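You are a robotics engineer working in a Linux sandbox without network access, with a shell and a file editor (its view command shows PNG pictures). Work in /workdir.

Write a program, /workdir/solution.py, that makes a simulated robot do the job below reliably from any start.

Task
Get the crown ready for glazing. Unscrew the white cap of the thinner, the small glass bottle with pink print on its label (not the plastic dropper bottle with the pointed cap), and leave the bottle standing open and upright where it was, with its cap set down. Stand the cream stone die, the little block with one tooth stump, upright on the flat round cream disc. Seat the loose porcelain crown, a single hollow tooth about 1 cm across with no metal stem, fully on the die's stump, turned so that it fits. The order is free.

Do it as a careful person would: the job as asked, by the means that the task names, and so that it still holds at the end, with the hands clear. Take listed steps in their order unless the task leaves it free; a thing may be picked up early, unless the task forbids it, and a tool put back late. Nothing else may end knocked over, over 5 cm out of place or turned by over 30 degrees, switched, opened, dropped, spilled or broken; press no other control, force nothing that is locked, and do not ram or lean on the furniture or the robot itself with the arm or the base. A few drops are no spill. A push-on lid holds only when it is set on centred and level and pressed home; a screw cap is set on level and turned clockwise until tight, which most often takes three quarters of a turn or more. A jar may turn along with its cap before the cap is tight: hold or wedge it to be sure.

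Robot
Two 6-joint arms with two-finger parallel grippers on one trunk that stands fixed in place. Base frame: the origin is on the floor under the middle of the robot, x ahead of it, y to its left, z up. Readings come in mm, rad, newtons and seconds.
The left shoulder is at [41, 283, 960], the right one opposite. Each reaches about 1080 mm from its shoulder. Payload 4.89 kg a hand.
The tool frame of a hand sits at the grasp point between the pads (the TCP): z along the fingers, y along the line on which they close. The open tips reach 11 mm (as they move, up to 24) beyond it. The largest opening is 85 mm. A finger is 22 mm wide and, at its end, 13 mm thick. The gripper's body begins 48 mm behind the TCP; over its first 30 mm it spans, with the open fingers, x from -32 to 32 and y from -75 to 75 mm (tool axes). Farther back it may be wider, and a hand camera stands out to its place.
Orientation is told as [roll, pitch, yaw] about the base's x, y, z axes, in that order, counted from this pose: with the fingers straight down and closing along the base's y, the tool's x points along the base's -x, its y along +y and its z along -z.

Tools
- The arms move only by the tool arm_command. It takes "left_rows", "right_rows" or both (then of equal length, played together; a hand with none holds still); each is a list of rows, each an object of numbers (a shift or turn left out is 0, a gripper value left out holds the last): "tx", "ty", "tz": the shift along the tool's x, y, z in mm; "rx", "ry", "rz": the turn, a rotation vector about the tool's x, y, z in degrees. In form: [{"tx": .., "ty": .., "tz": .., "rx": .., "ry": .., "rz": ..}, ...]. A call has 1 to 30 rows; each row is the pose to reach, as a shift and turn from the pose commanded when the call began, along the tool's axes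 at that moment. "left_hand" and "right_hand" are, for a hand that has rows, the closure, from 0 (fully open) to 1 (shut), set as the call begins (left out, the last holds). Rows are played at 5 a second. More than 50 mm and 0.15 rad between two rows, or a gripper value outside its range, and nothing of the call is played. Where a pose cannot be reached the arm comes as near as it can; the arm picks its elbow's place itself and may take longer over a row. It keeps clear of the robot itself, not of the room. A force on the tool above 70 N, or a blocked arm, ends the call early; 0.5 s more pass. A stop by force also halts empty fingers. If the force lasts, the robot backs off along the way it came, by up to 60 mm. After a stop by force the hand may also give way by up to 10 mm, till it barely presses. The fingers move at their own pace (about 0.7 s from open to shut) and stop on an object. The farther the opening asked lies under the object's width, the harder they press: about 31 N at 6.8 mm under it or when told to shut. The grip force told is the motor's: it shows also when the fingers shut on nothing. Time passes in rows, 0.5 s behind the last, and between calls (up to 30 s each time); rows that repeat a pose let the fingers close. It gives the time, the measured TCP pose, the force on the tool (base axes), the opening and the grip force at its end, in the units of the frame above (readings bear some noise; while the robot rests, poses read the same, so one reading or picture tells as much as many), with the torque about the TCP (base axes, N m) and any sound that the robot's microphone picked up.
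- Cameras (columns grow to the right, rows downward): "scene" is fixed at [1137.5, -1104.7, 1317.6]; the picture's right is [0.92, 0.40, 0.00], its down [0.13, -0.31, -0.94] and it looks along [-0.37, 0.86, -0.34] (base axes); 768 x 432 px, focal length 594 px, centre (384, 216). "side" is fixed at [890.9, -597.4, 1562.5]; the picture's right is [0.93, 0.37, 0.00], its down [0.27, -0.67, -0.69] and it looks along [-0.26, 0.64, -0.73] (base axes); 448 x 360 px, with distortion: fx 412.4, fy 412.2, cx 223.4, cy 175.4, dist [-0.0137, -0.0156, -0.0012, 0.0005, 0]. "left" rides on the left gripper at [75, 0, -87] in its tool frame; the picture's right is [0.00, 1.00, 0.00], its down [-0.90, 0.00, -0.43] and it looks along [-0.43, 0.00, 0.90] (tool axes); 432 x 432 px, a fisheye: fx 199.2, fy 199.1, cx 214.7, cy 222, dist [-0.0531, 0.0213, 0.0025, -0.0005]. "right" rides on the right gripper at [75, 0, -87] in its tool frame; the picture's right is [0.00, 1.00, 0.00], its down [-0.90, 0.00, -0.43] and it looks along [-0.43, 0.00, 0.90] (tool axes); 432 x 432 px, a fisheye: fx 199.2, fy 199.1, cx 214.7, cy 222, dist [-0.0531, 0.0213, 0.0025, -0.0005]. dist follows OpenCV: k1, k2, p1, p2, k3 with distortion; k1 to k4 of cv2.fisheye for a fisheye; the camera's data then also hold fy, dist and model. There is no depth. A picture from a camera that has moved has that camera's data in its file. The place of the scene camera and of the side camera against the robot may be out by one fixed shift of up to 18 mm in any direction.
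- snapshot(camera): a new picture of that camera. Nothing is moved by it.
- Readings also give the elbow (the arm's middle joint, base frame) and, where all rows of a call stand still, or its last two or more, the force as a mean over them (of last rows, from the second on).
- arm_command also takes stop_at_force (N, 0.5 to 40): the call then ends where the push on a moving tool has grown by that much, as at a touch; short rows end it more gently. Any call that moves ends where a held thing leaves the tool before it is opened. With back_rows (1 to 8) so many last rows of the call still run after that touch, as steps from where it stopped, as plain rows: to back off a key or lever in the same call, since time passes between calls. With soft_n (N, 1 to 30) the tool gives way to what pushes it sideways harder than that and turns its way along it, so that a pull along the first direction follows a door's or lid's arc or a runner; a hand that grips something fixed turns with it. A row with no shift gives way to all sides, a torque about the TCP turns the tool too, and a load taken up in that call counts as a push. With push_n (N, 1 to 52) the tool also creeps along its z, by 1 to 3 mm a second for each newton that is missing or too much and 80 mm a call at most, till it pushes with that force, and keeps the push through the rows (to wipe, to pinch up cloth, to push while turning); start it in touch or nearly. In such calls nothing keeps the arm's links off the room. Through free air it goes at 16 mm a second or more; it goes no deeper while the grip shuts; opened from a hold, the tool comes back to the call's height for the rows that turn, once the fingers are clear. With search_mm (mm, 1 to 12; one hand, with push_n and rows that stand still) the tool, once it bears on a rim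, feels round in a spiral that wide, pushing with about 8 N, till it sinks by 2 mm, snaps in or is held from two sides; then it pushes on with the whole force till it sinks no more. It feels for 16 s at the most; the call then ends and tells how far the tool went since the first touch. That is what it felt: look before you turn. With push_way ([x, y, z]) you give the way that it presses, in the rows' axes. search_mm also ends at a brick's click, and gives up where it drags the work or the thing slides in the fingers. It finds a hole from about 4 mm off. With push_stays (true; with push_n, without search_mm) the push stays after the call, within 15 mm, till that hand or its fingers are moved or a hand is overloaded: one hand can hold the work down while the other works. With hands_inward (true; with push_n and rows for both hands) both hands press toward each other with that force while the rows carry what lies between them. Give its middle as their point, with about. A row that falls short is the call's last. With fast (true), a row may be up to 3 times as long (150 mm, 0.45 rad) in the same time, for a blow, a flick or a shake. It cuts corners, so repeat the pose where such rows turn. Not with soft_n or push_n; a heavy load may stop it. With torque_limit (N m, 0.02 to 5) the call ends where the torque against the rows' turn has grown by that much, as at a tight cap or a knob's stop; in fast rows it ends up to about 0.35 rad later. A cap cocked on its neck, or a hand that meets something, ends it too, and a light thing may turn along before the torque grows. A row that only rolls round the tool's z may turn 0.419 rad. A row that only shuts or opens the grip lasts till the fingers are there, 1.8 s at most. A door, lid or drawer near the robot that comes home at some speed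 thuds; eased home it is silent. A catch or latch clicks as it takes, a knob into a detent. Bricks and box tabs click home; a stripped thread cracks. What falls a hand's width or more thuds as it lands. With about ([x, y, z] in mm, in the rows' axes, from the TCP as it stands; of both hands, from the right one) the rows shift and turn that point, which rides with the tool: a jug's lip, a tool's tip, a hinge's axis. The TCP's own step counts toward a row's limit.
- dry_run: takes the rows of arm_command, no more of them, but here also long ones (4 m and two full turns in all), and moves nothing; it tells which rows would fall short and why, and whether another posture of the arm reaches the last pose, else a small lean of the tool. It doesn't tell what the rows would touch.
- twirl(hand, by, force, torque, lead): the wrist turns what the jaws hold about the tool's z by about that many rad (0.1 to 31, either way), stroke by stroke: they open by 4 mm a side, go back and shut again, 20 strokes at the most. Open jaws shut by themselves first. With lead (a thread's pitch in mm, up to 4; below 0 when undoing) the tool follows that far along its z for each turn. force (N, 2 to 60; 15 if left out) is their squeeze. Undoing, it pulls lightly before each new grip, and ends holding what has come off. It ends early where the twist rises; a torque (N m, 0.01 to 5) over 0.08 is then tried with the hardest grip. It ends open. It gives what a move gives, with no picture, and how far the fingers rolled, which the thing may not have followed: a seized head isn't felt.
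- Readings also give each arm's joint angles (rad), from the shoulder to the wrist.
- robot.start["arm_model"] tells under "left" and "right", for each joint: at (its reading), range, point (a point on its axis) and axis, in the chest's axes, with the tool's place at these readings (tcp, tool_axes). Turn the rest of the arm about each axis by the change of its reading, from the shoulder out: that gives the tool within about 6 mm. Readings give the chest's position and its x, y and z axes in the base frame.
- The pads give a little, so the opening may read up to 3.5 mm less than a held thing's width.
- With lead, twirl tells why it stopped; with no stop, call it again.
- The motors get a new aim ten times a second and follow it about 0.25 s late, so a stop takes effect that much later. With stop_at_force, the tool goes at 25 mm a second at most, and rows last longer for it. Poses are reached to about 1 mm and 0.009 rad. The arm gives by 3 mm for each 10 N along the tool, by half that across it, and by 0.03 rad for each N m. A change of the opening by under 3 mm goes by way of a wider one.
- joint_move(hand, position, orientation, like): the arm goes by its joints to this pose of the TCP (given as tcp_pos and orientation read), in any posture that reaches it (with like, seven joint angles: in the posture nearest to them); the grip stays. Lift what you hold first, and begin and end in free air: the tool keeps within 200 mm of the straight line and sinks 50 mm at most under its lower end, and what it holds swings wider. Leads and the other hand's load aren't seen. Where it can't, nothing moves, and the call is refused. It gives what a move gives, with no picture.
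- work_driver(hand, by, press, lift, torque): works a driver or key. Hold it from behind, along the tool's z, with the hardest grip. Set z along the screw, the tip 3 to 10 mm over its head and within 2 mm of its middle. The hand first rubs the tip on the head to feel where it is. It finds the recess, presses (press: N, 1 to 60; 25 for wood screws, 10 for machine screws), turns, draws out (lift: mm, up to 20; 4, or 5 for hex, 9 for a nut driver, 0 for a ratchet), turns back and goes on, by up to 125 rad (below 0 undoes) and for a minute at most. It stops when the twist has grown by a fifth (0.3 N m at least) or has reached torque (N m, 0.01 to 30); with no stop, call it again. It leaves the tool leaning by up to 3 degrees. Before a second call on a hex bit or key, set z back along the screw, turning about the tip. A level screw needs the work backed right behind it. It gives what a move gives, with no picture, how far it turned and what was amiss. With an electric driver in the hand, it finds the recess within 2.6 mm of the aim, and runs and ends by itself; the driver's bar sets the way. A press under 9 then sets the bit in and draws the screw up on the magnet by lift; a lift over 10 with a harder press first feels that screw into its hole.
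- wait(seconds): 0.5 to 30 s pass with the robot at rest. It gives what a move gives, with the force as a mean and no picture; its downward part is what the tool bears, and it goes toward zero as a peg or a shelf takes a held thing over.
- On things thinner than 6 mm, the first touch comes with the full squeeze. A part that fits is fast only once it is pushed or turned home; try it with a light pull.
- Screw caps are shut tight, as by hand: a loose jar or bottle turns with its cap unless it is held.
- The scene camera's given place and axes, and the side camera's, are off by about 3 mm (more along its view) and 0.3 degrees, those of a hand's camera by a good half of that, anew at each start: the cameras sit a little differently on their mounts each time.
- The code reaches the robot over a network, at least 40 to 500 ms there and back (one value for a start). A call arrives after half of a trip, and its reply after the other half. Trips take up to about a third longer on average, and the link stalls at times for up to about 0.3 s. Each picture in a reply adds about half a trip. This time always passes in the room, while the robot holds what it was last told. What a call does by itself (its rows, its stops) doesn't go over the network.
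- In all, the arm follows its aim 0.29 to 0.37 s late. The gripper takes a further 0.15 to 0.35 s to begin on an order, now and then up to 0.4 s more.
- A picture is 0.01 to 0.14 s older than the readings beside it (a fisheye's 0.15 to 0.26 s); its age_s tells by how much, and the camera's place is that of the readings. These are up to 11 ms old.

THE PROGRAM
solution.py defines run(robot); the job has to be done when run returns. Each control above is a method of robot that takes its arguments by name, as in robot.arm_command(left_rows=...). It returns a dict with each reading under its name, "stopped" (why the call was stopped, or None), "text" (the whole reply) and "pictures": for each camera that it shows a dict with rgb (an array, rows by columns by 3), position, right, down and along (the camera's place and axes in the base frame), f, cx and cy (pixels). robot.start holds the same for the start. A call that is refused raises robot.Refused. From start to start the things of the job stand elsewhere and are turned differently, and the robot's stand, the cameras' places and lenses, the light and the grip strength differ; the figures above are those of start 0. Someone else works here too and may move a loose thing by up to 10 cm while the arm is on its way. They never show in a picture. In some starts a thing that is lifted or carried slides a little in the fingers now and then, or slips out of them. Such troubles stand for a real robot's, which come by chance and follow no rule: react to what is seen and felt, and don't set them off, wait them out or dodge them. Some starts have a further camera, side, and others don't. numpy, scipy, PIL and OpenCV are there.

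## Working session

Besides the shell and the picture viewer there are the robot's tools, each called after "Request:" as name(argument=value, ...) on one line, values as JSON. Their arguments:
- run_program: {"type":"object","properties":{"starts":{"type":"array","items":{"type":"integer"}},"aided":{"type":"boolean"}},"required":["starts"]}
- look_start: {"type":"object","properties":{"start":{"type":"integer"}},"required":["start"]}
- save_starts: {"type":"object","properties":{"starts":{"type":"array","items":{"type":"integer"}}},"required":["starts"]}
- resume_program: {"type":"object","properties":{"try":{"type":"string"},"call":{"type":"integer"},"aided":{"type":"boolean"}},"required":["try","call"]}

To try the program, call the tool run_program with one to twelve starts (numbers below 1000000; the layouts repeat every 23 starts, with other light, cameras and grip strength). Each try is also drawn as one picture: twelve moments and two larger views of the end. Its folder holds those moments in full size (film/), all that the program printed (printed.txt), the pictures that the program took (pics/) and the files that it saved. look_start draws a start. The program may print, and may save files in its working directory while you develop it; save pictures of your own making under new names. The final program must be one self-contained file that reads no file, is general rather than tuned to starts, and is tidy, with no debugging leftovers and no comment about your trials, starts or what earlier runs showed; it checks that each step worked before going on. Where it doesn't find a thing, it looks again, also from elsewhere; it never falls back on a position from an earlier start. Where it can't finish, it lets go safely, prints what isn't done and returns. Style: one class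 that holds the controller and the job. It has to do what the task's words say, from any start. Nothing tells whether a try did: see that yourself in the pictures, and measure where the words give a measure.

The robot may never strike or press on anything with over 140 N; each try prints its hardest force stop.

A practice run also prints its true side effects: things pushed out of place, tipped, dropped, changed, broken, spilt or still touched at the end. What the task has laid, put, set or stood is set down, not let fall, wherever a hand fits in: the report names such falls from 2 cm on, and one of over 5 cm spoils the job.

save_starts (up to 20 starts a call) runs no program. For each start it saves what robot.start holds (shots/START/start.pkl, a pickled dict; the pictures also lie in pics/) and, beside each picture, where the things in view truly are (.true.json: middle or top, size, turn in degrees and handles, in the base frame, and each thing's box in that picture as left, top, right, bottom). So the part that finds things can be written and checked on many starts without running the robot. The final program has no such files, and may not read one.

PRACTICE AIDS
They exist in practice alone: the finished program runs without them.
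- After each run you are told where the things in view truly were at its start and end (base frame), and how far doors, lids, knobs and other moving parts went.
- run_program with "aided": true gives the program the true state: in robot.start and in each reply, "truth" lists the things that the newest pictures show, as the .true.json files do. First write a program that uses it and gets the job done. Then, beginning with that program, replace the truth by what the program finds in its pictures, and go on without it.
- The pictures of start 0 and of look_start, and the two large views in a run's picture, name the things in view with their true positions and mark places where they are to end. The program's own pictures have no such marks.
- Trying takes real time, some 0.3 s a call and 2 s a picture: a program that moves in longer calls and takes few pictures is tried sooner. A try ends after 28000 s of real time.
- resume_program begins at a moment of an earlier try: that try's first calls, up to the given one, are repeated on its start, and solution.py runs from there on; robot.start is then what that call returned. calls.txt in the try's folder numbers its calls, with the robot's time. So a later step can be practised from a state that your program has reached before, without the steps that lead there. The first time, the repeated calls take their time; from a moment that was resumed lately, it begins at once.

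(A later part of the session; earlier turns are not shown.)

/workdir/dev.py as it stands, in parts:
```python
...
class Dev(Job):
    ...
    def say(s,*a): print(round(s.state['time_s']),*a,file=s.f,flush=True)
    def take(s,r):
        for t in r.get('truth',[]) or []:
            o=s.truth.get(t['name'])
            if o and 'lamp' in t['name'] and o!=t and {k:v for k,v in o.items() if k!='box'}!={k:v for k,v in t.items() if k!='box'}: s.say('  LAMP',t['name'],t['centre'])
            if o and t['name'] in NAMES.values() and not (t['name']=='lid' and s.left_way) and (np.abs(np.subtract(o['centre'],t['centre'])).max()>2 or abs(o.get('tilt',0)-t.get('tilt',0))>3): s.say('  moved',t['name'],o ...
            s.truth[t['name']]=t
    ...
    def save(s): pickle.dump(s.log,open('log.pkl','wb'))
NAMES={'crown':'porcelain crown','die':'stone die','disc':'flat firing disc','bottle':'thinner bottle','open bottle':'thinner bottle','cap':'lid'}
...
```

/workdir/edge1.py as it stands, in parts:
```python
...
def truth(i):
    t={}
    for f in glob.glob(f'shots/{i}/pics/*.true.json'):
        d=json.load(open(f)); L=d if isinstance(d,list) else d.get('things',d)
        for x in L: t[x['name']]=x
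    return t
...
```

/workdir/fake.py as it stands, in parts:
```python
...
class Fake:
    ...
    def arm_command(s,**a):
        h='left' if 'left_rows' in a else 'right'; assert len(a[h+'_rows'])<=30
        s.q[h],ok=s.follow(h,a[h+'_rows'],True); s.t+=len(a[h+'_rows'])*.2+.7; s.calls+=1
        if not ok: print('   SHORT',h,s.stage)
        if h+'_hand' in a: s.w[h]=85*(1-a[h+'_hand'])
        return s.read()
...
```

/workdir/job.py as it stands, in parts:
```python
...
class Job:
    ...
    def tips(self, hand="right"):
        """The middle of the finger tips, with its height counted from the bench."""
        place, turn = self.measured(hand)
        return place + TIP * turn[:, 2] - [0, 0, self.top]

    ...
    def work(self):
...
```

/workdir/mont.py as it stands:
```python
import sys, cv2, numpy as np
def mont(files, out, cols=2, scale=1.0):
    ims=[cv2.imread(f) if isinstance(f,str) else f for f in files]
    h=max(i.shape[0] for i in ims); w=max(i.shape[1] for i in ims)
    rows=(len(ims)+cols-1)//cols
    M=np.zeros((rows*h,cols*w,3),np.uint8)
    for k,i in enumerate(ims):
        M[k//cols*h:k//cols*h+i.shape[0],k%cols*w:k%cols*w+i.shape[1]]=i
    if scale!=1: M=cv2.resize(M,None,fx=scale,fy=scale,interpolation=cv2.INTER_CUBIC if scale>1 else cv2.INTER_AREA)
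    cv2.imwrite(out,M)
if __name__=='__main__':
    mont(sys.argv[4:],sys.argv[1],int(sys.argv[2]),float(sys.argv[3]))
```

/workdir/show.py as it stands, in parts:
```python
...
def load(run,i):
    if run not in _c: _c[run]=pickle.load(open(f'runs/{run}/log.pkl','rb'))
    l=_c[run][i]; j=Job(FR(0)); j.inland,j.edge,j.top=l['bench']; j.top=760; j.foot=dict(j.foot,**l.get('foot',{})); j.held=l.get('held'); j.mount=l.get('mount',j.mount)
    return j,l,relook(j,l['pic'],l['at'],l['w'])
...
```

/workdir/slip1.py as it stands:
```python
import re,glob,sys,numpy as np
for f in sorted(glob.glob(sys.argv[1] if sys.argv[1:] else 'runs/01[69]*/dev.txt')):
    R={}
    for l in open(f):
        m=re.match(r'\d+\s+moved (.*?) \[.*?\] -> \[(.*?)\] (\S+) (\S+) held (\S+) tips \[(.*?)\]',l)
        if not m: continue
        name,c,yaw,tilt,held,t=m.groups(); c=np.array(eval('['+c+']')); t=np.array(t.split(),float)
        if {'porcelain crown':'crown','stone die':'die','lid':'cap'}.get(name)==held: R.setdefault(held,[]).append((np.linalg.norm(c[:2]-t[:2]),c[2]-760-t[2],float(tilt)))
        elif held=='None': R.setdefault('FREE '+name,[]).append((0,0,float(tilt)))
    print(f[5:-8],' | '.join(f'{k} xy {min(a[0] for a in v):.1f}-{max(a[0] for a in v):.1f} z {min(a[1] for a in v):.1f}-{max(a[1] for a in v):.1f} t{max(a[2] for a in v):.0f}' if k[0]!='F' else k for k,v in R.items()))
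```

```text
truly, at the end (base frame, mm): thinner bottle middle [849.0, 43.0, 792.0], turned -44.0 degrees; stone die middle [876.0, -183.0, 781.0], turned 126.0 degrees; flat firing disc middle [875.0, -182.0, 764.0], turned -60.0 degrees; lid middle [757.0, -7.0, 767.0], turned -21.0 degrees; porcelain crown middle [878.0, -192.0, 791.0], turned 127.0 degrees; shade tab middle [866.0, 144.0, 762.0], turned 33.0 degrees; shade tab middle [876.0, 161.0, 762.0], turned 55.0 degrees; blue spatula middle [954.0, 56.0, 762.0], turned 132.0 degrees; shade tab middle [784.0, 222.0, 762.0], turned 46.0 degrees; paper tissue middle [981.0, 144.0, 768.0]; blue spatula middle [999.0, 144.0, 771.0], turned 71.0 degrees; syringe plunger middle [730.0, 285.0, 767.0], slid to -0.0 (shut 0.0, open 45.0); paper tissue middle [1009.0, 150.0, 769.0]; glass slab middle [1004.0, 158.0, 763.0], turned -52.0 degrees; lower lamp arm middle [565.0, 619.0, 1046.0], turned to -0.0 degrees (shut 0.0, open 25.0); stain brush middle [887.0, 291.0, 783.0], turned 31.0 degrees
truly, parts that move: lamp head turns from 0 (shut) to 35 (open) degrees: -0 at the start, -0 to -0 on the way, -0 at the end; lower lamp arm turns from 0 (shut) to 25 (open) degrees: -0 at the start, -0 to -0 on the way, -0 at the end; ceramic-tipped tweezers leaf turns from 0 (shut) to 4 (open) degrees: 4.5 at the start, 4.5 to 4.5 on the way, 4.5 at the end; syringe plunger slides from 0 (shut) to 45 (open) mm: -0 at the start, -0 to -0 on the way, -0 at the end; lamp swivel turns from 0 (shut) to 100 (open) degrees: -0 at the start, -0 to -0 on the way, -0 at the end; locking tweezers leaf turns from 0 (shut) to 4 (open) degrees: 4.5 at the start, 4.5 to 4.5 on the way, 4.5 at the end; tweezers slide lock slides from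 0 (shut) to 80 (open) mm: 0 at the start, 0 to 0 on the way, 0 at the end; powder jar lid turns from 0 (shut) to 170 (open) degrees: 128 at the start, 128 to 128 on the way, 128 at the end

start 117: the program ran to its end; ended at 436 s after 228 calls; force stops 0; side effects: none; picture: runs/022_start117/film.png
truly, at the start (base frame, mm): thinner bottle middle [884.0, 7.0, 792.0], turned -45.0 degrees; stone die middle [646.0, 228.0, 773.0], turned -177.0 degrees; flat firing disc middle [909.0, -129.0, 764.0], turned -66.0 degrees; lower lamp arm middle [601.0, 584.0, 1046.0], turned to -0.0 degrees (shut 0.0, open 25.0); upper lamp arm middle [655.0, 439.0, 1281.0], turned to -0.0 degrees (shut 0.0, open 45.0); lamp head middle [730.0, 221.0, 1257.0], turned to -0.0 degrees (shut 0.0, open 35.0); syringe cap middle [672.0, 338.0, 767.0], turned 137.0 degrees; glaze syringe middle [709.0, 303.0, 767.0], turned 137.0 degrees; ceramic-tipped tweezers leaf middle [723.0, 316.0, 767.0], turned to 4.5 degrees (shut 0.0, open 4.0); ceramic-tipped tweezers middle [729.0, 316.0, 761.0], turned -45.0 degrees; shade guide middle [742.0, 402.0, 766.0], turned 5.0 degrees; lamp swivel middle [624.0, 590.0, 813.0], turned to -0.0 degrees (shut 0.0, open 100.0); syringe plunger middle [766.0, 249.0, 767.0], slid to -0.0 (shut 0.0, open 45.0); thin glaze brush middle [827.0, 283.0, 762.0], turned -47.0 degrees; porcelain crown middle [735.0, 141.0, 765.0], turned -45.0 degrees; mixing paper middle [873.0, 332.0, 780.0]
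truly, at the end (base frame, mm): thinner bottle middle [884.0, 6.0, 792.0], turned -45.0 degrees; stone die middle [910.0, -129.0, 781.0], turned 107.0 degrees; flat firing disc middle [909.0, -129.0, 764.0], turned -66.0 degrees; lid middle [768.0, -25.0, 767.0], turned -23.0 degrees; porcelain crown middle [909.0, -139.0, 791.0], turned 107.0 degrees; shade tab middle [901.0, 109.0, 762.0], turned 33.0 degrees; shade tab middle [911.0, 126.0, 762.0], turned 55.0 degrees; blue spatula middle [989.0, 20.0, 762.0], turned 132.0 degrees; shade tab middle [819.0, 187.0, 762.0], turned 46.0 degrees; paper tissue middle [1016.0, 109.0, 768.0]; blue spatula middle [1035.0, 108.0, 771.0], turned 71.0 degrees; syringe plunger middle [766.0, 249.0, 767.0], slid to -0.0 (shut 0.0, open 45.0); paper tissue middle [1045.0, 115.0, 769.0]; glass slab middle [1039.0, 123.0, 763.0], turned -52.0 degrees; lower lamp arm middle [601.0, 584.0, 1046.0], turned to -0.0 degrees (shut 0.0, open 25.0); stain brush middle [923.0, 255.0, 783.0], turned 31.0 degrees
truly, parts that move: lower lamp arm turns from 0 (shut) to 25 (open) degrees: -0 at the start, -0 to -0 on the way, -0 at the end; upper lamp arm turns from 0 (shut) to 45 (open) degrees: -0 at the start, -0 to -0 on the way, -0 at the end; lamp head turns from 0 (shut) to 35 (open) degrees: -0 at the start, -0 to -0 on the way, -0 at the end; ceramic-tipped tweezers leaf turns from 0 (shut) to 4 (open) degrees: 4.5 at the start, 4.5 to 4.5 on the way, 4.5 at the end; lamp swivel turns from 0 (shut) to 100 (open) degrees: -0 at the start, -0 to -0 on the way, -0 at the end; syringe plunger slides from 0 (shut) to 45 (open) mm: -0 at the start, -0 to -0 on the way, -0 at the end; locking tweezers leaf turns from 0 (shut) to 4 (open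) degrees: 4.5 at the start, 4.5 to 4.5 on the way, 4.5 at the end; tweezers slide lock slides from 0 (shut) to 80 (open) mm: 0 at the start, 0 to 0 on the way, 0 at the end
```

```bash
cd /workdir; for d in runs/022_start*; do echo "## $d"; cat $d/printed.txt | head; grep -E "moved|!|width|LAMP|==|survey" $d/dev.txt | grep -v "heard: snap" | cut -c1-200 | grep -v "held die\|held crown\|held cap" | tr '\n' '|' | cut -c1-1200; echo; done; python slip1.py 'runs/022*/dev.txt' | tail -30
```

```text
## runs/022_start104
0 == prepare|48 survey {'die': [4.0, 2.0, -1.0], 'disc': [1.0, -1.0], 'bottle': [1.0, 0.0], 'crown': [1.0, 1.0, 45.0]} top 759.8|48 == seat_crown|185 == stand_die|247 == open_thinner|386 == lay_cap|398 == check_bottle|

## runs/022_start105
0 == prepare|52 survey {'die': [0.0, 1.0, -0.0], 'disc': [1.0, -0.0], 'bottle': [1.0, 2.0], 'crown': [1.0, 2.0, 45.0]} top 760.0|52 == seat_crown|179 == stand_die|249 == open_thinner|306   moved thinner bottle [813.0, -63.0, 792.0] -> [816.0, -63.0, 792.0] -45.0 1 held None tips [ 706.8 -125.3  106.7]|405 == lay_cap|420 == check_bottle|

## runs/022_start106
0 == prepare|48 survey {'die': [1.0, -1.0, 1.0], 'disc': [1.0, -0.0], 'bottle': [-0.0, -1.0], 'crown': [0.0, 1.0, 45.0]} top 759.8|48 == seat_crown|162 == stand_die|221 == open_thinner|359 == lay_cap|371 == check_bottle|

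## runs/022_start107
0 == prepare|47 survey {'die': [-1.0, 1.0, -0.0], 'disc': [1.0, -1.0], 'bottle': [1.0, 2.0], 'crown': [0.0, 1.0, 45.0]} top 759.9|47 == seat_crown|159 == stand_die|220 == open_thinner|364 == lay_cap|377 == check_bottle|

## runs/022_start108
0 == prepare|50 survey {'die': [1.0, 1.0, -1.0], 'disc': [-1.0, 1.0], 'bottle': [-1.0, 0.0], 'crown': [2.0, 1.0, 45.0]} top 759.8|50 == seat_crown|171 == stand_die|233 == open_thinner|416 == lay_cap|429 == check_bottle|

## runs/022_start109
0 == prepare|48 survey {'die': [-2.0, -1.0, -1.0], 'disc': [0.0, 3.0], 'bottle': [-2.0, -2.0], 'crown': [-1.0, -1.0, 45.0]} top 759.8|48 == seat_crown|160 == stand_die|230 == open_thinner|377 == lay_cap|391 == check_bottle|

## runs/022_start110
0 == prepare|51 survey {'die': [-1.0, -1.0, 0.0], 'disc': [-1.0, 1.0], 'bottle': [0.0, -1.0], 'crown': [0.0, 2.0, 45.0]} top 759.9|51 == seat_crown|166 == stand_die|222 == open_thinner|372 == lay_cap|385 == check_bottle|

## runs/022_start111
0 == prepare|43 survey {'die': [-2.0, 2.0, 0.0], 'disc': [-2.0, 0.0], 'bottle': [-0.0, -0.0], 'crown': [-1.0, 2.0, 45.0]} top 760.0|43 == seat_crown|148 == stand_die|199 == open_thinner|334 == lay_cap|350 == check_bottle|

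## runs/022_start112
0 == prepare|45 survey {'die': [-1.0, -2.0, 1.0], 'disc': [-2.0, -1.0], 'bottle': [-0.0, 0.0], 'crown': [-0.0, 2.0, 45.0]} top 760.0|45 == seat_crown|154 == stand_die|205 == open_thinner|400 == lay_cap|411 == check_bottle|

## runs/022_start113
0 == prepare|50 survey {'die': [-1.0, 0.0, 0.0], 'disc': [-1.0, -1.0], 'bottle': [-1.0, -0.0], 'crown': [0.0, 1.0, 45.0]} top 759.9|50 == seat_crown|174 == stand_die|237 == open_thinner|407 == lay_cap|420 == check_bottle|

## runs/022_start114
0 == prepare|57 survey {'die': [-1.0, 2.0, 1.0], 'disc': [1.0, 0.0], 'bottle': [0.0, 1.0], 'crown': [-0.0, 5.0, 45.0]} top 760.1|57 == seat_crown|194 == stand_die|272 == open_thinner|474 == lay_cap|488 == check_bottle|

## runs/022_start117
0 == prepare|45 survey {'die': [-0.0, 0.0, 1.0], 'disc': [-0.0, -1.0], 'bottle': [-2.0, -1.0], 'crown': [0.0, -0.0, 45.0]} top 760.0|45 == seat_crown|175 == stand_die|250 == open_thinner|419 == lay_cap|431 == check_bottle|

022_start104 crown xy 0.9-1.4 z 2.9-3.5 t1 | die xy 5.0-5.9 z 9.6-10.5 t0 | cap xy 0.5-0.6 z 6.5-6.5 t1
022_start105 crown xy 1.0-1.3 z 2.0-2.5 t1 | die xy 2.7-3.1 z 9.3-10.1 t1 | FREE thinner bottle | cap xy 0.2-0.4 z 5.5-6.3 t1
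022_start106 crown xy 0.2-0.9 z 3.3-3.7 t1 | die xy 2.2-2.9 z 9.6-10.2 t0 | cap xy 1.6-1.7 z 6.4-7.1 t1
022_start107 crown xy 1.0-1.2 z 3.7-4.1 t1 | die xy 3.2-3.6 z 9.9-10.7 t0 | cap xy 0.3-0.4 z 5.5-5.9 t0
022_start108 crown xy 0.5-1.1 z 2.3-2.9 t1 | die xy 1.8-2.5 z 11.7-12.0 t0 | cap xy 1.6-1.7 z 5.5-6.2 t1
022_start109 crown xy 0.1-0.9 z 3.8-4.7 t1 | die xy 1.3-1.6 z 9.1-10.1 t0 | cap xy 1.1-1.2 z 5.1-5.9 t0
022_start110 crown xy 0.8-1.2 z 3.9-4.4 t1 | die xy 1.9-2.5 z 9.5-10.2 t0 | cap xy 0.2-0.6 z 5.5-6.2 t0
022_start111 crown xy 0.2-0.8 z 2.5-3.5 t0 | die xy 2.9-3.5 z 10.5-11.4 t0 | cap xy 1.0-1.0 z 5.6-5.6 t1
022_start112 crown xy 1.4-1.9 z 2.7-3.3 t0 | die xy 2.3-2.9 z 10.6-10.9 t0 | cap xy 0.8-1.1 z 4.3-4.5 t1
022_start113 crown xy 0.2-0.5 z 3.3-3.9 t0 | die xy 2.1-3.0 z 9.7-10.2 t0 | cap xy 0.1-0.7 z 4.5-7.6 t1
022_start114 crown xy 0.1-1.0 z 3.1-3.6 t1 | die xy 2.4-3.4 z 10.6-11.2 t0 | cap xy 0.2-0.4 z 5.5-5.6 t1
022_start117 crown xy 0.3-0.6 z 3.4-4.0 t0 | die xy 2.6-3.2 z 10.1-10.9 t0 | cap xy 0.2-0.4 z 4.4-4.5 t0
```

```bash
cd /workdir; cat > inj.py <<'EOF'

class Inj(Dev):
    """drops one kind once, on its way"""
    def __init__(s,robot,kind,stop_after):
        super().__init__(robot); s.victim=kind; s.armed=True; s.stop_after=stop_after; s.say('victim',kind)
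    def travel(s,hand,goal):
        if s.armed and hand=='right' and s.held==s.victim:
            s.armed=False
            w=s.state['right_grip_width']
            s.robot.arm_command(right_rows=[{}]*3,right_hand=1-(w+7)/85)
            r=s.robot.arm_command(right_rows=[{}]*3,right_hand=1)
            s.state.update(r); s.take(r); s.say('DROPPED',s.victim,'at',s.tips(),r['right_grip_width'],[l for l in r['text'].split('\n') if 'heard' in l])
        return super().travel(hand,goal)
    def attempt(s,step):
        if s.stop_after in s.done: raise SystemExit
        return super().attempt(step)
def run(robot):
    n=int(abs(robot.start['pictures']['scene']['position'][0])*10)%3
    kind=KINDS[n%len(KINDS)]
    j=Inj(robot,kind,{'crown':'crown','die':'die','cap':'x'}[kind])
    try: j.work()
    except SystemExit: pass
    finally:
        j.save(); j.say('done',j.done,{k:(v['centre'],v.get('yaw'),v.get('tilt')) for k,v in j.truth.items() if k in NAMES.values()})
KINDS=['crown']
EOF
cat job.py dev.py inj.py > solution.py; python -c "import solution"
```

```text
(no output)
```

Request:
run_program(starts=[106,107,110,111], aided=true)

```text
start 106: the program ran to its end; ended at 309 s after 172 calls; force stops 0; side effects: none; picture: runs/023_start106/film.png
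truly, at the start (base frame, mm): thinner bottle middle [849.0, -28.0, 792.0], turned -45.0 degrees; stone die middle [635.0, -6.0, 773.0], turned -32.0 degrees; flat firing disc middle [730.0, -106.0, 764.0], turned -14.0 degrees; lamp head middle [695.0, 186.0, 1257.0], turned to -0.0 degrees (shut 0.0, open 35.0); lamp button middle [712.0, 147.0, 1302.0], slid to -0.0 (shut 0.0, open 3.0); lower lamp arm middle [565.0, 549.0, 1046.0], turned to -0.0 degrees (shut 0.0, open 25.0); syringe cap middle [636.0, 303.0, 767.0], turned 137.0 degrees; glaze syringe middle [673.0, 268.0, 767.0], turned 137.0 degrees; ceramic-tipped tweezers leaf middle [688.0, 281.0, 767.0], turned to 4.5 degrees (shut 0.0, open 4.0); ceramic-tipped tweezers middle [693.0, 281.0, 761.0], turned -45.0 degrees; syringe plunger middle [730.0, 214.0, 767.0], slid to -0.0 (shut 0.0, open 45.0); shade tab middle [634.0, 382.0, 767.0], turned 6.0 degrees; porcelain crown middle [700.0, 106.0, 765.0], turned -45.0 degrees; shade tab middle [643.0, 384.0, 767.0], turned 6.0 degrees; shade tab middle [652.0, 386.0, 767.0], turned 6.0 degrees; shade tab middle [662.0, 385.0, 767.0], turned 6.0 degrees
truly, at the end (base frame, mm): thinner bottle middle [849.0, -28.0, 792.0], turned -45.0 degrees; stone die middle [636.0, -7.0, 773.0], turned -32.0 degrees; flat firing disc middle [730.0, -106.0, 764.0], turned -14.0 degrees; porcelain crown middle [631.0, 0.0, 783.0], turned -32.0 degrees; lid middle [849.0, -28.0, 820.0], turned -45.0 degrees; shade tab middle [784.0, 152.0, 762.0], turned 46.0 degrees; syringe plunger middle [730.0, 214.0, 767.0], slid to -0.0 (shut 0.0, open 45.0); shade tab middle [866.0, 74.0, 762.0], turned 33.0 degrees; shade tab middle [876.0, 91.0, 762.0], turned 55.0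 degrees; glaze syringe middle [673.0, 268.0, 767.0], turned 137.0 degrees; ceramic-tipped tweezers leaf middle [688.0, 281.0, 767.0], turned to 4.5 degrees (shut 0.0, open 4.0); ceramic-tipped tweezers middle [693.0, 281.0, 761.0], turned -45.0 degrees; lower lamp arm middle [565.0, 549.0, 1046.0], turned to -0.0 degrees (shut 0.0, open 25.0); thin glaze brush middle [792.0, 248.0, 762.0], turned -47.0 degrees; syringe cap middle [636.0, 303.0, 767.0], turned 137.0 degrees; stain brush middle [887.0, 220.0, 783.0], turned 31.0 degrees
truly, parts that move: lamp head turns from 0 (shut) to 35 (open) degrees: -0 at the start, -0 to -0 on the way, -0 at the end; lamp button slides from 0 (shut) to 3 (open) mm: -0 at the start, -0 to -0 on the way, -0 at the end; lower lamp arm turns from 0 (shut) to 25 (open) degrees: -0 at the start, -0 to -0 on the way, -0 at the end; ceramic-tipped tweezers leaf turns from 0 (shut) to 4 (open) degrees: 4.5 at the start, 4.5 to 4.5 on the way, 4.5 at the end; syringe plunger slides from 0 (shut) to 45 (open) mm: -0 at the start, -0 to -0 on the way, -0 at the end; lamp swivel turns from 0 (shut) to 100 (open) degrees: -0 at the start, -0 to -0 on the way, -0 at the end; locking tweezers leaf turns from 0 (shut) to 4 (open) degrees: 4.5 at the start, 4.5 to 4.5 on the way, 4.5 at the end; powder jar lid turns from 0 (shut) to 170 (open) degrees: 128 at the start, 128 to 128 on the way, 128 at the end
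seat_crown: the crown has left the fingers

start 107: the program ran to its end; ended at 1509 s after 862 calls; force stops 0; side effects: crown tipped; stain brush was pushed out of place; picture: runs/023_start107/film.png
truly, at the start (base frame, mm): thinner bottle middle [813.0, -64.0, 792.0], turned -45.0 degrees; stone die middle [703.0, -48.0, 773.0], turned -31.0 degrees; flat firing disc middle [867.0, -270.0, 764.0], turned -47.0 degrees; lamp head middle [660.0, 151.0, 1257.0], turned to -0.0 degrees (shut 0.0, open 35.0); glaze syringe middle [638.0, 233.0, 767.0], turned 137.0 degrees; syringe cap middle [601.0, 268.0, 767.0], turned 137.0 degrees; ceramic-tipped tweezers leaf middle [652.0, 246.0, 767.0], turned to 4.5 degrees (shut 0.0, open 4.0); porcelain crown middle [665.0, 71.0, 765.0], turned -45.0 degrees; ceramic-tipped tweezers middle [658.0, 245.0, 761.0], turned -45.0 degrees; syringe plunger middle [695.0, 179.0, 767.0], slid to -0.0 (shut 0.0, open 45.0); lid middle [813.0, -64.0, 820.0], turned -45.0 degrees; shade tab middle [599.0, 346.0, 767.0], turned 5.0 degrees; shade tab middle [749.0, 116.0, 762.0], turned 46.0 degrees; shade tab middle [608.0, 348.0, 767.0], turned 5.0 degrees; lower lamp arm middle [530.0, 513.0, 1046.0], turned to -0.0 degrees (shut 0.0, open 25.0); shade guide middle [671.0, 332.0, 766.0], turned 5.0 degrees
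truly, at the end (base frame, mm): thinner bottle middle [814.0, -63.0, 792.0], turned -44.0 degrees; stone die middle [865.0, -270.0, 781.0], turned -14.0 degrees; flat firing disc middle [867.0, -270.0, 764.0], turned -47.0 degrees; lid middle [739.0, -52.0, 767.0], turned 13.0 degrees; porcelain crown middle [722.0, 15.0, 765.0], turned -61.0 degrees; lower lamp arm middle [530.0, 513.0, 1046.0], turned to -0.0 degrees (shut 0.0, open 25.0); shade tab middle [830.0, 38.0, 762.0], turned 33.0 degrees; shade tab middle [840.0, 55.0, 762.0], turned 55.0 degrees; blue spatula middle [918.0, -51.0, 762.0], turned 132.0 degrees; shade tab middle [749.0, 116.0, 762.0], turned 46.0 degrees; paper tissue middle [945.0, 38.0, 768.0]; lamp swivel middle [553.0, 519.0, 813.0], turned to -0.0 degrees (shut 0.0, open 100.0); blue spatula middle [964.0, 37.0, 771.0], turned 71.0 degrees; syringe plunger middle [695.0, 179.0, 767.0], slid to -0.0 (shut 0.0, open 45.0); paper tissue middle [974.0, 44.0, 769.0]; glass slab middle [969.0, 52.0, 763.0], turned -52.0 degrees
truly, parts that move: lamp head turns from 0 (shut) to 35 (open) degrees: -0 at the start, -0 to -0 on the way, -0 at the end; ceramic-tipped tweezers leaf turns from 0 (shut) to 4 (open) degrees: 4.5 at the start, 4.5 to 4.5 on the way, 4.5 at the end; syringe plunger slides from 0 (shut) to 45 (open) mm: -0 at the start, -0 to -0 on the way, -0 at the end; lower lamp arm turns from 0 (shut) to 25 (open) degrees: -0 at the start, -0 to -0 on the way, -0 at the end; lamp swivel turns from 0 (shut) to 100 (open) degrees: -0 at the start, -0 to -0 on the way, -0 at the end; powder jar lid turns from 0 (shut) to 170 (open) degrees: 128 at the start, 128 to 128 on the way, 128 at the end; locking tweezers leaf turns from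 0 (shut) to 4 (open) degrees: 4.5 at the start, 4.5 to 4.5 on the way, 4.5 at the end; tweezers slide lock slides from 0 (shut) to 80 (open) mm: 0 at the start, 0 to 0 on the way, 0 at the end
seat_crown: the crown has left the fingers
seat_crown: the crown was not found
seat_crown: the crown was not found
seat_crown: the crown was not found
Not done: the crown is not seated on the die

start 110: the program ran to its end; ended at 1636 s after 820 calls; force stops 0; side effects: crown tipped; picture: runs/023_start110/film.png
truly, at the start (base frame, mm): thinner bottle middle [778.0, -28.0, 792.0], turned -45.0 degrees; stone die middle [661.0, -66.0, 773.0], turned -127.0 degrees; flat firing disc middle [812.0, -198.0, 764.0], turned -80.0 degrees; lamp head middle [624.0, 186.0, 1257.0], turned to -0.0 degrees (shut 0.0, open 35.0); syringe cap middle [566.0, 303.0, 767.0], turned 137.0 degrees; glaze syringe middle [603.0, 268.0, 767.0], turned 137.0 degrees; porcelain crown middle [629.0, 106.0, 765.0], turned -45.0 degrees; ceramic-tipped tweezers leaf middle [617.0, 281.0, 767.0], turned to 4.5 degrees (shut 0.0, open 4.0); ceramic-tipped tweezers middle [623.0, 280.0, 761.0], turned -45.0 degrees; syringe plunger middle [660.0, 214.0, 767.0], slid to -0.0 (shut 0.0, open 45.0); shade tab middle [713.0, 152.0, 762.0], turned 46.0 degrees; shade guide middle [636.0, 367.0, 766.0], turned 5.0 degrees; lower lamp arm middle [495.0, 548.0, 1046.0], turned to -0.0 degrees (shut 0.0, open 25.0); lid middle [778.0, -28.0, 820.0], turned -45.0 degrees; thin glaze brush middle [721.0, 247.0, 762.0], turned -47.0 degrees; mixing paper middle [767.0, 297.0, 780.0]
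truly, at the end (base frame, mm): thinner bottle middle [778.0, -28.0, 792.0], turned -45.0 degrees; stone die middle [813.0, -196.0, 781.0], turned -133.0 degrees; flat firing disc middle [812.0, -198.0, 764.0], turned -80.0 degrees; porcelain crown middle [708.0, -33.0, 765.0], turned 115.0 degrees; lid middle [786.0, -103.0, 767.0], turned 15.0 degrees; lower lamp arm middle [495.0, 548.0, 1046.0], turned to -0.0 degrees (shut 0.0, open 25.0); shade tab middle [795.0, 73.0, 762.0], turned 33.0 degrees; shade tab middle [805.0, 90.0, 762.0], turned 55.0 degrees; blue spatula middle [883.0, -15.0, 762.0], turned 132.0 degrees; shade tab middle [713.0, 152.0, 762.0], turned 46.0 degrees; lamp swivel middle [518.0, 555.0, 813.0], turned to -0.0 degrees (shut 0.0, open 100.0); paper tissue middle [910.0, 73.0, 768.0]; blue spatula middle [928.0, 73.0, 771.0], turned 71.0 degrees; syringe plunger middle [660.0, 214.0, 767.0], slid to -0.0 (shut 0.0, open 45.0); paper tissue middle [939.0, 79.0, 769.0]; glass slab middle [933.0, 88.0, 763.0], turned -52.0 degrees
truly, parts that move: lamp head turns from 0 (shut) to 35 (open) degrees: -0 at the start, -0 to -0 on the way, -0 at the end; ceramic-tipped tweezers leaf turns from 0 (shut) to 4 (open) degrees: 4.5 at the start, 4.5 to 4.5 on the way, 4.5 at the end; syringe plunger slides from 0 (shut) to 45 (open) mm: -0 at the start, -0 to -0 on the way, -0 at the end; lower lamp arm turns from 0 (shut) to 25 (open) degrees: -0 at the start, -0 to -0 on the way, -0 at the end; lamp swivel turns from 0 (shut) to 100 (open) degrees: -0 at the start, -0 to -0 on the way, -0 at the end; locking tweezers leaf turns from 0 (shut) to 4 (open) degrees: 4.5 at the start, 4.5 to 4.5 on the way, 4.5 at the end; powder jar lid turns from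 0 (shut) to 170 (open) degrees: 128 at the start, 128 to 128 on the way, 128 at the end; tweezers slide lock slides from 0 (shut) to 80 (open) mm: 0 at the start, 0 to 0 on the way, 0 at the end
seat_crown: the crown has left the fingers
seat_crown: the crown was not found
seat_crown: the crown was not found
seat_crown: the crown was not found
Not done: the crown is not seated on the die

start 111: the program ran to its end; ended at 1147 s after 649 calls; force stops 0; side effects: crown tipped; picture: runs/023_start111/film.png
truly, at the start (base frame, mm): thinner bottle middle [849.0, -28.0, 792.0], turned -45.0 degrees; stone die middle [666.0, -56.0, 773.0], turned 68.0 degrees; flat firing disc middle [775.0, -55.0, 764.0], turned 42.0 degrees; lamp head middle [695.0, 186.0, 1257.0], turned to -0.0 degrees (shut 0.0, open 35.0); glaze syringe middle [673.0, 268.0, 767.0], turned 137.0 degrees; ceramic-tipped tweezers leaf middle [688.0, 281.0, 767.0], turned to 4.5 degrees (shut 0.0, open 4.0); lamp button middle [712.0, 146.0, 1302.0], slid to -0.0 (shut 0.0, open 3.0); ceramic-tipped tweezers middle [694.0, 280.0, 761.0], turned -45.0 degrees; syringe plunger middle [730.0, 214.0, 767.0], slid to -0.0 (shut 0.0, open 45.0); porcelain crown middle [700.0, 106.0, 765.0], turned -45.0 degrees; lower lamp arm middle [565.0, 548.0, 1046.0], turned to -0.0 degrees (shut 0.0, open 25.0); shade guide middle [706.0, 367.0, 766.0], turned 5.0 degrees; shade tab middle [784.0, 152.0, 762.0], turned 46.0 degrees; thin glaze brush middle [792.0, 247.0, 762.0], turned -47.0 degrees; mixing paper middle [837.0, 297.0, 780.0]; paper note middle [865.0, 292.0, 779.0]
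truly, at the end (base frame, mm): thinner bottle middle [850.0, -28.0, 792.0], turned -44.0 degrees; stone die middle [777.0, -56.0, 781.0], turned 86.0 degrees; flat firing disc middle [775.0, -55.0, 764.0], turned 42.0 degrees; porcelain crown middle [715.0, -79.0, 765.0], turned -44.0 degrees; lid middle [818.0, -143.0, 767.0], turned -14.0 degrees; shade tab middle [866.0, 73.0, 762.0], turned 33.0 degrees; shade tab middle [876.0, 90.0, 762.0], turned 55.0 degrees; blue spatula middle [954.0, -15.0, 762.0], turned 132.0 degrees; shade tab middle [784.0, 152.0, 762.0], turned 46.0 degrees; lower lamp arm middle [565.0, 548.0, 1046.0], turned to -0.0 degrees (shut 0.0, open 25.0); paper tissue middle [981.0, 73.0, 768.0]; blue spatula middle [999.0, 73.0, 771.0], turned 71.0 degrees; syringe plunger middle [730.0, 214.0, 767.0], slid to -0.0 (shut 0.0, open 45.0); paper tissue middle [1009.0, 79.0, 769.0]; glass slab middle [1004.0, 88.0, 763.0], turned -52.0 degrees; stain brush middle [884.0, 221.0, 783.0], turned 21.0 degrees
truly, parts that move: lamp head turns from 0 (shut) to 35 (open) degrees: -0 at the start, -0 to -0 on the way, -0 at the end; ceramic-tipped tweezers leaf turns from 0 (shut) to 4 (open) degrees: 4.5 at the start, 4.5 to 4.5 on the way, 4.5 at the end; lamp button slides from 0 (shut) to 3 (open) mm: -0 at the start, -0 to -0 on the way, -0 at the end; syringe plunger slides from 0 (shut) to 45 (open) mm: -0 at the start, -0 to -0 on the way, -0 at the end; lower lamp arm turns from 0 (shut) to 25 (open) degrees: -0 at the start, -0 to -0 on the way, -0 at the end; lamp swivel turns from 0 (shut) to 100 (open) degrees: -0 at the start, -0 to -0 on the way, -0 at the end; locking tweezers leaf turns from 0 (shut) to 4 (open) degrees: 4.5 at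 the start, 4.5 to 4.5 on the way, 4.5 at the end; powder jar lid turns from 0 (shut) to 170 (open) degrees: 128 at the start, 128 to 128 on the way, 128 at the end
seat_crown: the crown has left the fingers
seat_crown: the crown was not found
seat_crown: the crown was not found
seat_crown: the right arm was stopped on its way (None)
Not done: the crown is not seated on the die
```

```bash
cd /workdir; for n in 106 107 110 111; do echo "## $n"; grep -nE "victim|DROPPED|moved|!|==|survey|done|inspect" runs/023_start$n/dev.txt | cut -c1-210 | head -24; tail -1 runs/023_start$n/dev.txt | cut -c1-400; done; cat show.py
```

```text
## 106
1:0 victim crown
2:0 == prepare
4:50 survey {'die': [1.0, -1.0, 0.0], 'disc': [1.0, -0.0], 'bottle': [-1.0, -1.0], 'crown': [0.0, 1.0, 45.0]} top 760.1
5:50 == seat_crown
9:83 inspect die [ 1.  -1.1  0.3] mount [ 0.1 -0.2 -0.8  0.2  0.   0.1]
13:111 inspect crown [0.5 0.1 0.5] mount [ 0.1  0.  -1.2 -0.5  1.1 -0. ]
16:125   moved porcelain crown [700.0, 106.0, 765.0] -> [699.0, 106.0, 785.0] -45.0 0 held crown tips [699.6 106.5  21.3]
17:127   moved porcelain crown [699.0, 106.0, 785.0] -> [677.0, 35.0, 786.0] -45.0 0 held crown tips [677.7  35.5  21.9]
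20:133   moved porcelain crown [677.0, 36.0, 786.0] -> [677.0, 35.0, 765.0] -45.0 0 held crown tips [677.4  35.6  21.7]
21:133 DROPPED crown at [677.4  35.6  21.7] 0.0 []
23:141 == let go
25:147 == seat_crown
29:170 inspect die [ 1.1 -1.1 -0.2] mount [ 0.  -0.1 -1.  -0.9  1.1 -0.4]
32:187 inspect crown None mount [ 0.  -0.1 -1.  -0.9  1.1 -0.4]
33:236 survey {'die': [1.0, -1.0, 0.0], 'disc': [1.0, -0.0], 'bottle': [-0.0, -1.0], 'crown': [-37.0, 269.0, 45.0]} top 760.1
34:236 inspect crown None mount [ 0.  -0.1 -1.  -0.9  1.1 -0.4]
38:277 inspect crown [ 0.6  0.4 -0.5] mount [ 0.  -0.1 -1.  -1.1  1.2 -0.3]
41:292   moved porcelain crown [677.0, 35.0, 765.0] -> [677.0, 35.0, 786.0] -45.0 0 held crown tips [677.4  35.2  22.9]
44:297   moved porcelain crown [677.0, 34.0, 786.0] -> [633.0, 1.0, 794.0] -32.0 0 held crown tips [632.7   1.2  29.9]
45:305   moved porcelain crown [632.0, 1.0, 794.0] -> [630.0, 0.0, 783.0] -32.0 0 held crown tips [630.7   0.7  19.4]
46:305   ! ['heard: snap'] stopped in row 20 (right hand): the force on the tool changed by as much as was asked; the commanded pose now  tips [630.7   0.7  19.4] held crown
48:309 done {'crown'} {'thinner bottle': ([849.0, -28.0, 792.0], -45.0, 0), 'stone die': ([636.0, -7.0, 773.0], -32.0, 0), 'flat firing disc': ([730.0, -106.0, 764.0], -14.0, 0), 'porcelain crown': ([631.0, 0.0
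309 done {'crown'} {'thinner bottle': ([849.0, -28.0, 792.0], -45.0, 0), 'stone die': ([636.0, -7.0, 773.0], -32.0, 0), 'flat firing disc': ([730.0, -106.0, 764.0], -14.0, 0), 'porcelain crown': ([631.0, 0.0, 783.0], -32.0, 0), 'lid': ([849.0, -28.0, 820.0], -45.0, 0)}
## 107
1:0 victim crown
2:0 == prepare
4:45 survey {'die': [-1.0, 1.0, 0.0], 'disc': [1.0, -1.0], 'bottle': [2.0, 2.0], 'crown': [0.0, 1.0, 45.0]} top 759.8
5:45 == seat_crown
9:78 inspect die [ 0.9 -0.2  0.3] mount [ 0.7  0.9  1.8 -0.5  0.2  0.2]
13:110 inspect crown [ 0.3 -0.5 -0.2] mount [ 0.8  1.1  1.4 -1.5 -0.5 -0.5]
16:127   moved porcelain crown [665.0, 70.0, 765.0] -> [665.0, 70.0, 785.0] -45.0 0 held crown tips [665.2  70.7  21.3]
17:129   moved porcelain crown [665.0, 70.0, 785.0] -> [745.0, -8.0, 784.0] -44.0 0 held crown tips [745.4  -7.1  20.6]
20:136   moved porcelain crown [745.0, -7.0, 784.0] -> [722.0, 15.0, 765.0] -61.0 82 held crown tips [745.6  -6.8  20.9]
21:136 DROPPED crown at [745.6  -6.8  20.9] 0.1 []
23:144 == let go
25:150 == seat_crown
29:173 inspect die [ 1.1 -0.3  0.3] mount [ 0.8  1.3  1.3 -1.6 -0.6 -0.6]
32:188 inspect crown None mount [ 0.8  1.3  1.3 -1.6 -0.6 -0.6]
33:238 survey {'die': [3.0, 1.0, -2.0], 'disc': [1.0, 1.0], 'bottle': [1.0, 1.0], 'crown': [-1.0, 3.0, 61.0]} top 759.8
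35:266   moved stone die [703.0, -48.0, 773.0] -> [694.0, -131.0, 773.0] -32.0 0 held None tips [824.8 -10.3  20.6]
37:268 inspect crown None mount [ 0.8  1.3  1.3 -1.6 -0.6 -0.6]
40:292 inspect crown None mount [ 0.8  1.3  1.3 -1.6 -0.6 -0.6]
41:292 inspect crown None mount [ 0.8  1.3  1.3 -1.6 -0.6 -0.6]
42:335 survey {'die': [1.0, -1.0, -1.0], 'disc': [1.0, 0.0], 'bottle': [1.0, 0.0], 'crown': [-0.0, 4.0, 61.0]} top 759.8
45:363 inspect crown None mount [ 0.8  1.3  1.3 -1.6 -0.6 -0.6]
48:385 inspect crown None mount [ 0.8  1.3  1.3 -1.6 -0.6 -0.6]
51:405 inspect crown None mount [ 0.8  1.3  1.3 -1.6 -0.6 -0.6]
52:448 survey {'die': [1.0, -0.0, -1.0], 'disc': [0.0, -0.0], 'bottle': [2.0, 1.0], 'crown': [-0.0, 4.0, 61.0]} top 759.8
1509 done {'disc', 'die', 'open bottle', 'cap', 'bottle'} {'thinner bottle': ([814.0, -63.0, 792.0], -44.0, 0), 'stone die': ([865.0, -270.0, 781.0], -14.0, 0), 'flat firing disc': ([867.0, -270.0, 764.0], -47.0, 0), 'porcelain crown': ([722.0, 15.0, 765.0], -61.0, 82), 'lid': ([739.0, -52.0, 767.0], 13.0, 0)}
## 110
1:0 victim crown
2:0 == prepare
4:50 survey {'die': [-1.0, -1.0, 0.0], 'disc': [-1.0, 1.0], 'bottle': [0.0, -1.0], 'crown': [-0.0, 3.0, 45.0]} top 759.9
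5:50 == seat_crown
9:84 inspect die [-1.1 -0.7  0.2] mount [-0.2 -0.8 -1.2  0.4 -0.1 -0.1]
13:115 inspect crown [ 0.1  0.4 -1.2] mount [-0.1 -0.8 -1.7 -1.5 -0.6 -0.5]
16:132   moved porcelain crown [629.0, 107.0, 765.0] -> [628.0, 106.0, 785.0] -45.0 0 held crown tips [628.8 106.8  21.3]
17:135   moved porcelain crown [628.0, 106.0, 785.0] -> [701.0, -26.0, 787.0] -44.0 0 held crown tips [701.4 -25.1  22.6]
20:141   moved porcelain crown [701.0, -25.0, 786.0] -> [708.0, -33.0, 765.0] 115.0 117 held crown tips [701.3 -24.8  22.4]
21:141 DROPPED crown at [701.3 -24.8  22.4] 0.1 []
23:151 == let go
25:154   moved stone die [661.0, -66.0, 773.0] -> [655.0, -74.0, 773.0] -127.0 0 held None tips [668.7 -61.6  25.1]
26:157 == seat_crown
30:182 inspect die [-1.  -0.5 -0.6] mount [-0.1 -0.7 -1.8 -2.  -0.9 -0.7]
33:201 inspect crown None mount [-0.1 -0.7 -1.8 -2.  -0.9 -0.7]
34:250 survey {'disc': [-0.0, 1.0], 'bottle': [1.0, 1.0], 'crown': [1.0, 1.0, -115.0]} top 759.9
37:284 inspect crown None mount [-0.1 -0.7 -1.8 -2.  -0.9 -0.7]
40:305 inspect crown None mount [-0.1 -0.7 -1.8 -2.  -0.9 -0.7]
43:324 inspect crown None mount [-0.1 -0.7 -1.8 -2.  -0.9 -0.7]
44:369 survey {'disc': [-0.0, 1.0], 'bottle': [-1.0, -0.0], 'crown': [-1.0, 1.0, -115.0]} top 759.9
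47:400 inspect crown None mount [-0.1 -0.7 -1.8 -2.  -0.9 -0.7]
50:422 inspect crown None mount [-0.1 -0.7 -1.8 -2.  -0.9 -0.7]
53:442 inspect crown None mount [-0.1 -0.7 -1.8 -2.  -0.9 -0.7]
54:486 survey {'die': [-1.0, -1.0, -0.0], 'disc': [-1.0, 1.0], 'bottle': [0.0, -0.0], 'crown': [1.0, -0.0, -115.0]} top 759.9
1636 done {'bottle', 'die', 'cap', 'disc', 'open bottle'} {'thinner bottle': ([778.0, -28.0, 792.0], -45.0, 0), 'stone die': ([813.0, -196.0, 781.0], -133.0, 0), 'flat firing disc': ([812.0, -198.0, 764.0], -80.0, 0), 'porcelain crown': ([708.0, -33.0, 765.0], 115.0, 117), 'lid': ([786.0, -103.0, 767.0], 15.0, 0)}
## 111
1:0 victim crown
2:0 == prepare
4:45 survey {'die': [-2.0, 1.0, 0.0], 'disc': [-2.0, 0.0], 'bottle': [-0.0, 0.0], 'crown': [-1.0, 1.0, 45.0]} top 760.0
5:45 == seat_crown
9:76 inspect die [0.8 0.8 0.3] mount [ 0.8  0.2  0.7 -0.2  0.2  0.2]
13:105 inspect crown [0.4 0.1 1. ] mount [ 0.7  0.2  0.4 -1.2  0.6  0.5]
16:120   moved porcelain crown [700.0, 107.0, 765.0] -> [700.0, 108.0, 786.0] -45.0 1 held crown tips [700.3 107.3  21.8]
17:122   moved porcelain crown [700.0, 108.0, 786.0] -> [721.0, -71.0, 786.0] -16.0 0 held crown tips [722.  -71.   21.8]
20:128   moved porcelain crown [721.0, -70.0, 785.0] -> [715.0, -79.0, 765.0] -44.0 80 held crown tips [722.1 -70.5  21.5]
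21:128 DROPPED crown at [722.1 -70.5  21.5] 0.0 []
23:138 == let go
25:140   moved stone die [667.0, -56.0, 773.0] -> [675.0, -59.0, 773.0] 70.0 0 held None tips [659.4 -61.9  25. ]
26:143 == seat_crown
30:165 inspect die [ 0.1  1.1 -0.4] mount [ 0.7  0.4  0.3 -1.5  0.6  0.5]
33:185 inspect crown None mount [ 0.7  0.4  0.3 -1.5  0.6  0.5]
34:228 survey {'die': [-1.0, 1.0, -0.0], 'disc': [-0.0, 1.0], 'bottle': [-0.0, 0.0], 'crown': [-77.0, 384.0, 44.0]} top 760.0
35:228 inspect crown None mount [ 0.7  0.4  0.3 -1.5  0.6  0.5]
38:254 inspect crown None mount [ 0.7  0.4  0.3 -1.5  0.6  0.5]
41:278 inspect crown None mount [ 0.7  0.4  0.3 -1.5  0.6  0.5]
42:317 survey {'die': [-1.0, 2.0, 0.0], 'disc': [-0.0, 1.0], 'bottle': [-1.0, 0.0], 'crown': [-1.0, 2.0, 44.0]} top 760.0
45:344 inspect crown None mount [ 0.7  0.4  0.3 -1.5  0.6  0.5]
48:362 inspect crown None mount [ 0.7  0.4  0.3 -1.5  0.6  0.5]
49:362 inspect crown None mount [ 0.7  0.4  0.3 -1.5  0.6  0.5]
50:408 survey {'die': [-1.0, 2.0, -0.0], 'disc': [-0.0, 0.0], 'bottle': [-1.0, -0.0], 'crown': [-0.0, 1.0, 44.0]} top 760.0
1147 done {'die', 'disc', 'open bottle', 'bottle', 'cap'} {'thinner bottle': ([850.0, -28.0, 792.0], -44.0, 0), 'stone die': ([777.0, -56.0, 781.0], 86.0, 0), 'flat firing disc': ([775.0, -55.0, 764.0], 42.0, 0), 'porcelain crown': ([715.0, -79.0, 765.0], -44.0, 80), 'lid': ([818.0, -143.0, 767.0], -14.0, 0)}
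# show logged pictures: python show.py RUN idx...   (raw, with mask) ; suffix z = zoom on the tagged thing with the fitted model
import sys,pickle,numpy as np,cv2
from job import *
from off1 import FR,relook,NM
from vis import ortho,nz,label
from mont import mont
NM=dict(NM); NM['open bottle']=NM['bottle']; NM['cap']='lid'
_c={}
def load(run,i):
    if run not in _c: _c[run]=pickle.load(open(f'runs/{run}/log.pkl','rb'))
    l=_c[run][i]; j=Job(FR(0)); j.inland,j.edge,j.top=l['bench']; j.top=760; j.foot=dict(j.foot,**l.get('foot',{})); j.held=l.get('held'); j.mount=l.get('mount',j.mount)
    return j,l,relook(j,l['pic'],l['at'],l['w'])
def tplace(l,k): t=l['truth'][NM[k]]; return np.r_[t['centre'][:2],t['yaw']]
def view(run,i,zoom=False,k=None):
    j,l,p=load(run,i)
    if not zoom: return label(p['rgb'][...,::-1].copy(),f'{run[4:]} #{i} {l["tag"]}')
    k=k or l['tag'].split(' ',1)[1]; g=tplace(l,k); pl,sc,ld=j.match(p,k,g,12); half=SHAPES[k]['radius']*1.3+(6 if 'bottle' not in k else 22); n=300
    im=nz(ortho(p,np.r_[pl[:2],760+j.foot[k]+SHAPES[k]['level']],0,half,n))
    for q in j.marks(k,pl,p['position'])[0]: cv2.circle(im,(int((q[0]/half+1)*n/2),int((1-q[1]/half)*n/2)),1,(0,0,255),-1)
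    return label(im,f'{run[9:]}#{i} {sc:.2f} {ld:.2f} {(pl-g).round(1)}')
if __name__=='__main__':
    ims=[];run=None
    for a in sys.argv[1:]:
        if 'start' in a: run=a
        else: ims.append(view(run,int(a.rstrip('z')),a.endswith('z')))
    mont(ims,'v/a.png',3 if ims[0].shape[0]>400 else 4)
```

```bash
cd /workdir; cat > br1.py <<'EOF'
import pickle,numpy as np,sys
np.set_printoptions(precision=0,suppress=True,linewidth=200)
for run in sys.argv[1:]:
    L=pickle.load(open(f'runs/{run}/log.pkl','rb')); print(run,len(L))
    for i,l in enumerate(L):
        inl,edge,top=l['bench']; h=np.array([np.cos(np.radians(inl)),np.sin(np.radians(inl))])
        d=l['at'][:2]@h-edge; c=l['pic']['position'][:2]@h-edge
        if d>215: print(i,l['tag'],round(l['t']),l['at'],'depth',round(d),'cam',round(c))
EOF
python br1.py 023_start107 023_start111 023_start110 | head -70; python - <<'EOF'
import json,glob
d=json.load(open(sorted(glob.glob('/workdir/shots/15/pics/*scene.true.json'))[0]))
for t in (d if isinstance(d,list) else d.get('things',d)):
    c=t.get('centre'); print(t['name'],c,t.get('size'),t.get('yaw'),'depth',round((c[0]+c[1])*.7071-376))
EOF
```

```text
023_start107 165
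43 inspect crown 381 [540. 308. 803. 150.  10.] depth 223 cam 247
46 inspect crown 405 [809. 181. 802.  30.  32.] depth 323 cam 218
61 inspect crown 520 [810. 180. 802.  30.  32.] depth 323 cam 218
80 inspect crown 698 [758. 186. 802.  60.  32.] depth 291 cam 185
92 inspect crown 788 [540. 308. 803. 150.  10.] depth 223 cam 247
107 inspect crown 896 [652. 265. 802.  75.  35.] depth 272 cam 176
108 inspect crown 911 [711. 169. 802. -45.  32.] depth 246 cam 246
137 inspect crown 1171 [540. 308. 803. 150.  10.] depth 223 cam 245
150 inspect crown 1266 [540. 308. 803. 150.  10.] depth 223 cam 245
153 inspect crown 1291 [809. 180. 802.  30.  32.] depth 322 cam 217
023_start111 132
12 inspect crown 95 [790. 132. 802.  15.  32.] depth 224 cam 128
31 inspect crown 264 [851. 142. 802. -15.  32.] depth 275 cam 221
43 inspect crown 359 [642. 312. 803.  60.  20.] depth 247 cam 151
44 inspect crown 362 [640. 312. 803.  75.  20.] depth 246 cam 160
56 inspect crown 448 [687. 299. 802.  75.  35.] depth 269 cam 173
57 inspect crown 453 [694. 296. 802.  60.  35.] depth 272 cam 165
85 inspect crown 670 [639. 312. 803.  75.  20.] depth 245 cam 159
90 inspect crown 712 [698. 291. 802.  45.  35.] depth 272 cam 160
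91 inspect crown 716 [692. 296. 802.  60.  35.] depth 271 cam 164
102 inspect crown 803 [685. 300. 802.  75.  35.] depth 269 cam 172
103 inspect crown 806 [692. 297. 802.  60.  35.] depth 272 cam 165
023_start110 173
34 inspect crown 324 [736. 208. 802.  45.  32.] depth 294 cam 184
46 inspect crown 422 [747. 219. 803.  45.  28.] depth 310 cam 203
61 inspect crown 549 [747. 220. 803.  45.  28.] depth 310 cam 202
83 inspect crown 765 [745. 220. 803.  45.  28.] depth 309 cam 201
96 inspect crown 872 [783. 190. 802.  15.  32.] depth 315 cam 220
97 inspect crown 889 [505. 340. 803. 150.  10.] depth 224 cam 247
112 inspect crown 1003 [742. 247. 802.  60.  32.] depth 325 cam 219
132 inspect crown 1172 [735. 209. 802.  45.  32.] depth 294 cam 185
144 inspect crown 1268 [731. 231. 803.  60.  28.] depth 307 cam 204
161 inspect crown 1406 [740. 247. 802.  60.  32.] depth 324 cam 219
thinner bottle [813.0, -64.0, 792.0] [25.0, 25.0, 64.0] -45.0 depth 154
stone die [703.0, -48.0, 773.0] [43.0, 38.0, 25.0] -31.0 depth 87
flat firing disc [867.0, -270.0, 764.0] [56.0, 56.0, 8.0] -47.0 depth 46
lamp head [660.0, 151.0, 1257.0] None None depth 197
glaze syringe [638.0, 233.0, 767.0] [101.0, 24.0, 14.0] 137.0 depth 240
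porcelain crown [665.0, 71.0, 765.0] [10.0, 10.0, 10.0] -45.0 depth 144
syringe cap [601.0, 268.0, 767.0] [17.0, 7.0, 8.0] 137.0 depth 238
ceramic-tipped tweezers leaf [652.0, 246.0, 767.0] None None depth 259
syringe plunger [695.0, 179.0, 767.0] None None depth 242
ceramic-tipped tweezers [658.0, 245.0, 761.0] [135.0, 17.0, 1.0] -45.0 depth 263
lower lamp arm [530.0, 513.0, 1046.0] None None depth 362
shade tab [749.0, 116.0, 762.0] [7.0, 56.0, 4.0] 46.0 depth 236
shade guide [671.0, 332.0, 766.0] [162.0, 50.0, 13.0] 5.0 depth 333
thin glaze brush [757.0, 212.0, 762.0] [150.0, 4.0, 4.0] -47.0 depth 309
lid [813.0, -64.0, 820.0] [19.0, 19.0, 14.0] -45.0 depth 154
mixing paper [802.0, 262.0, 780.0] None None depth 376
```

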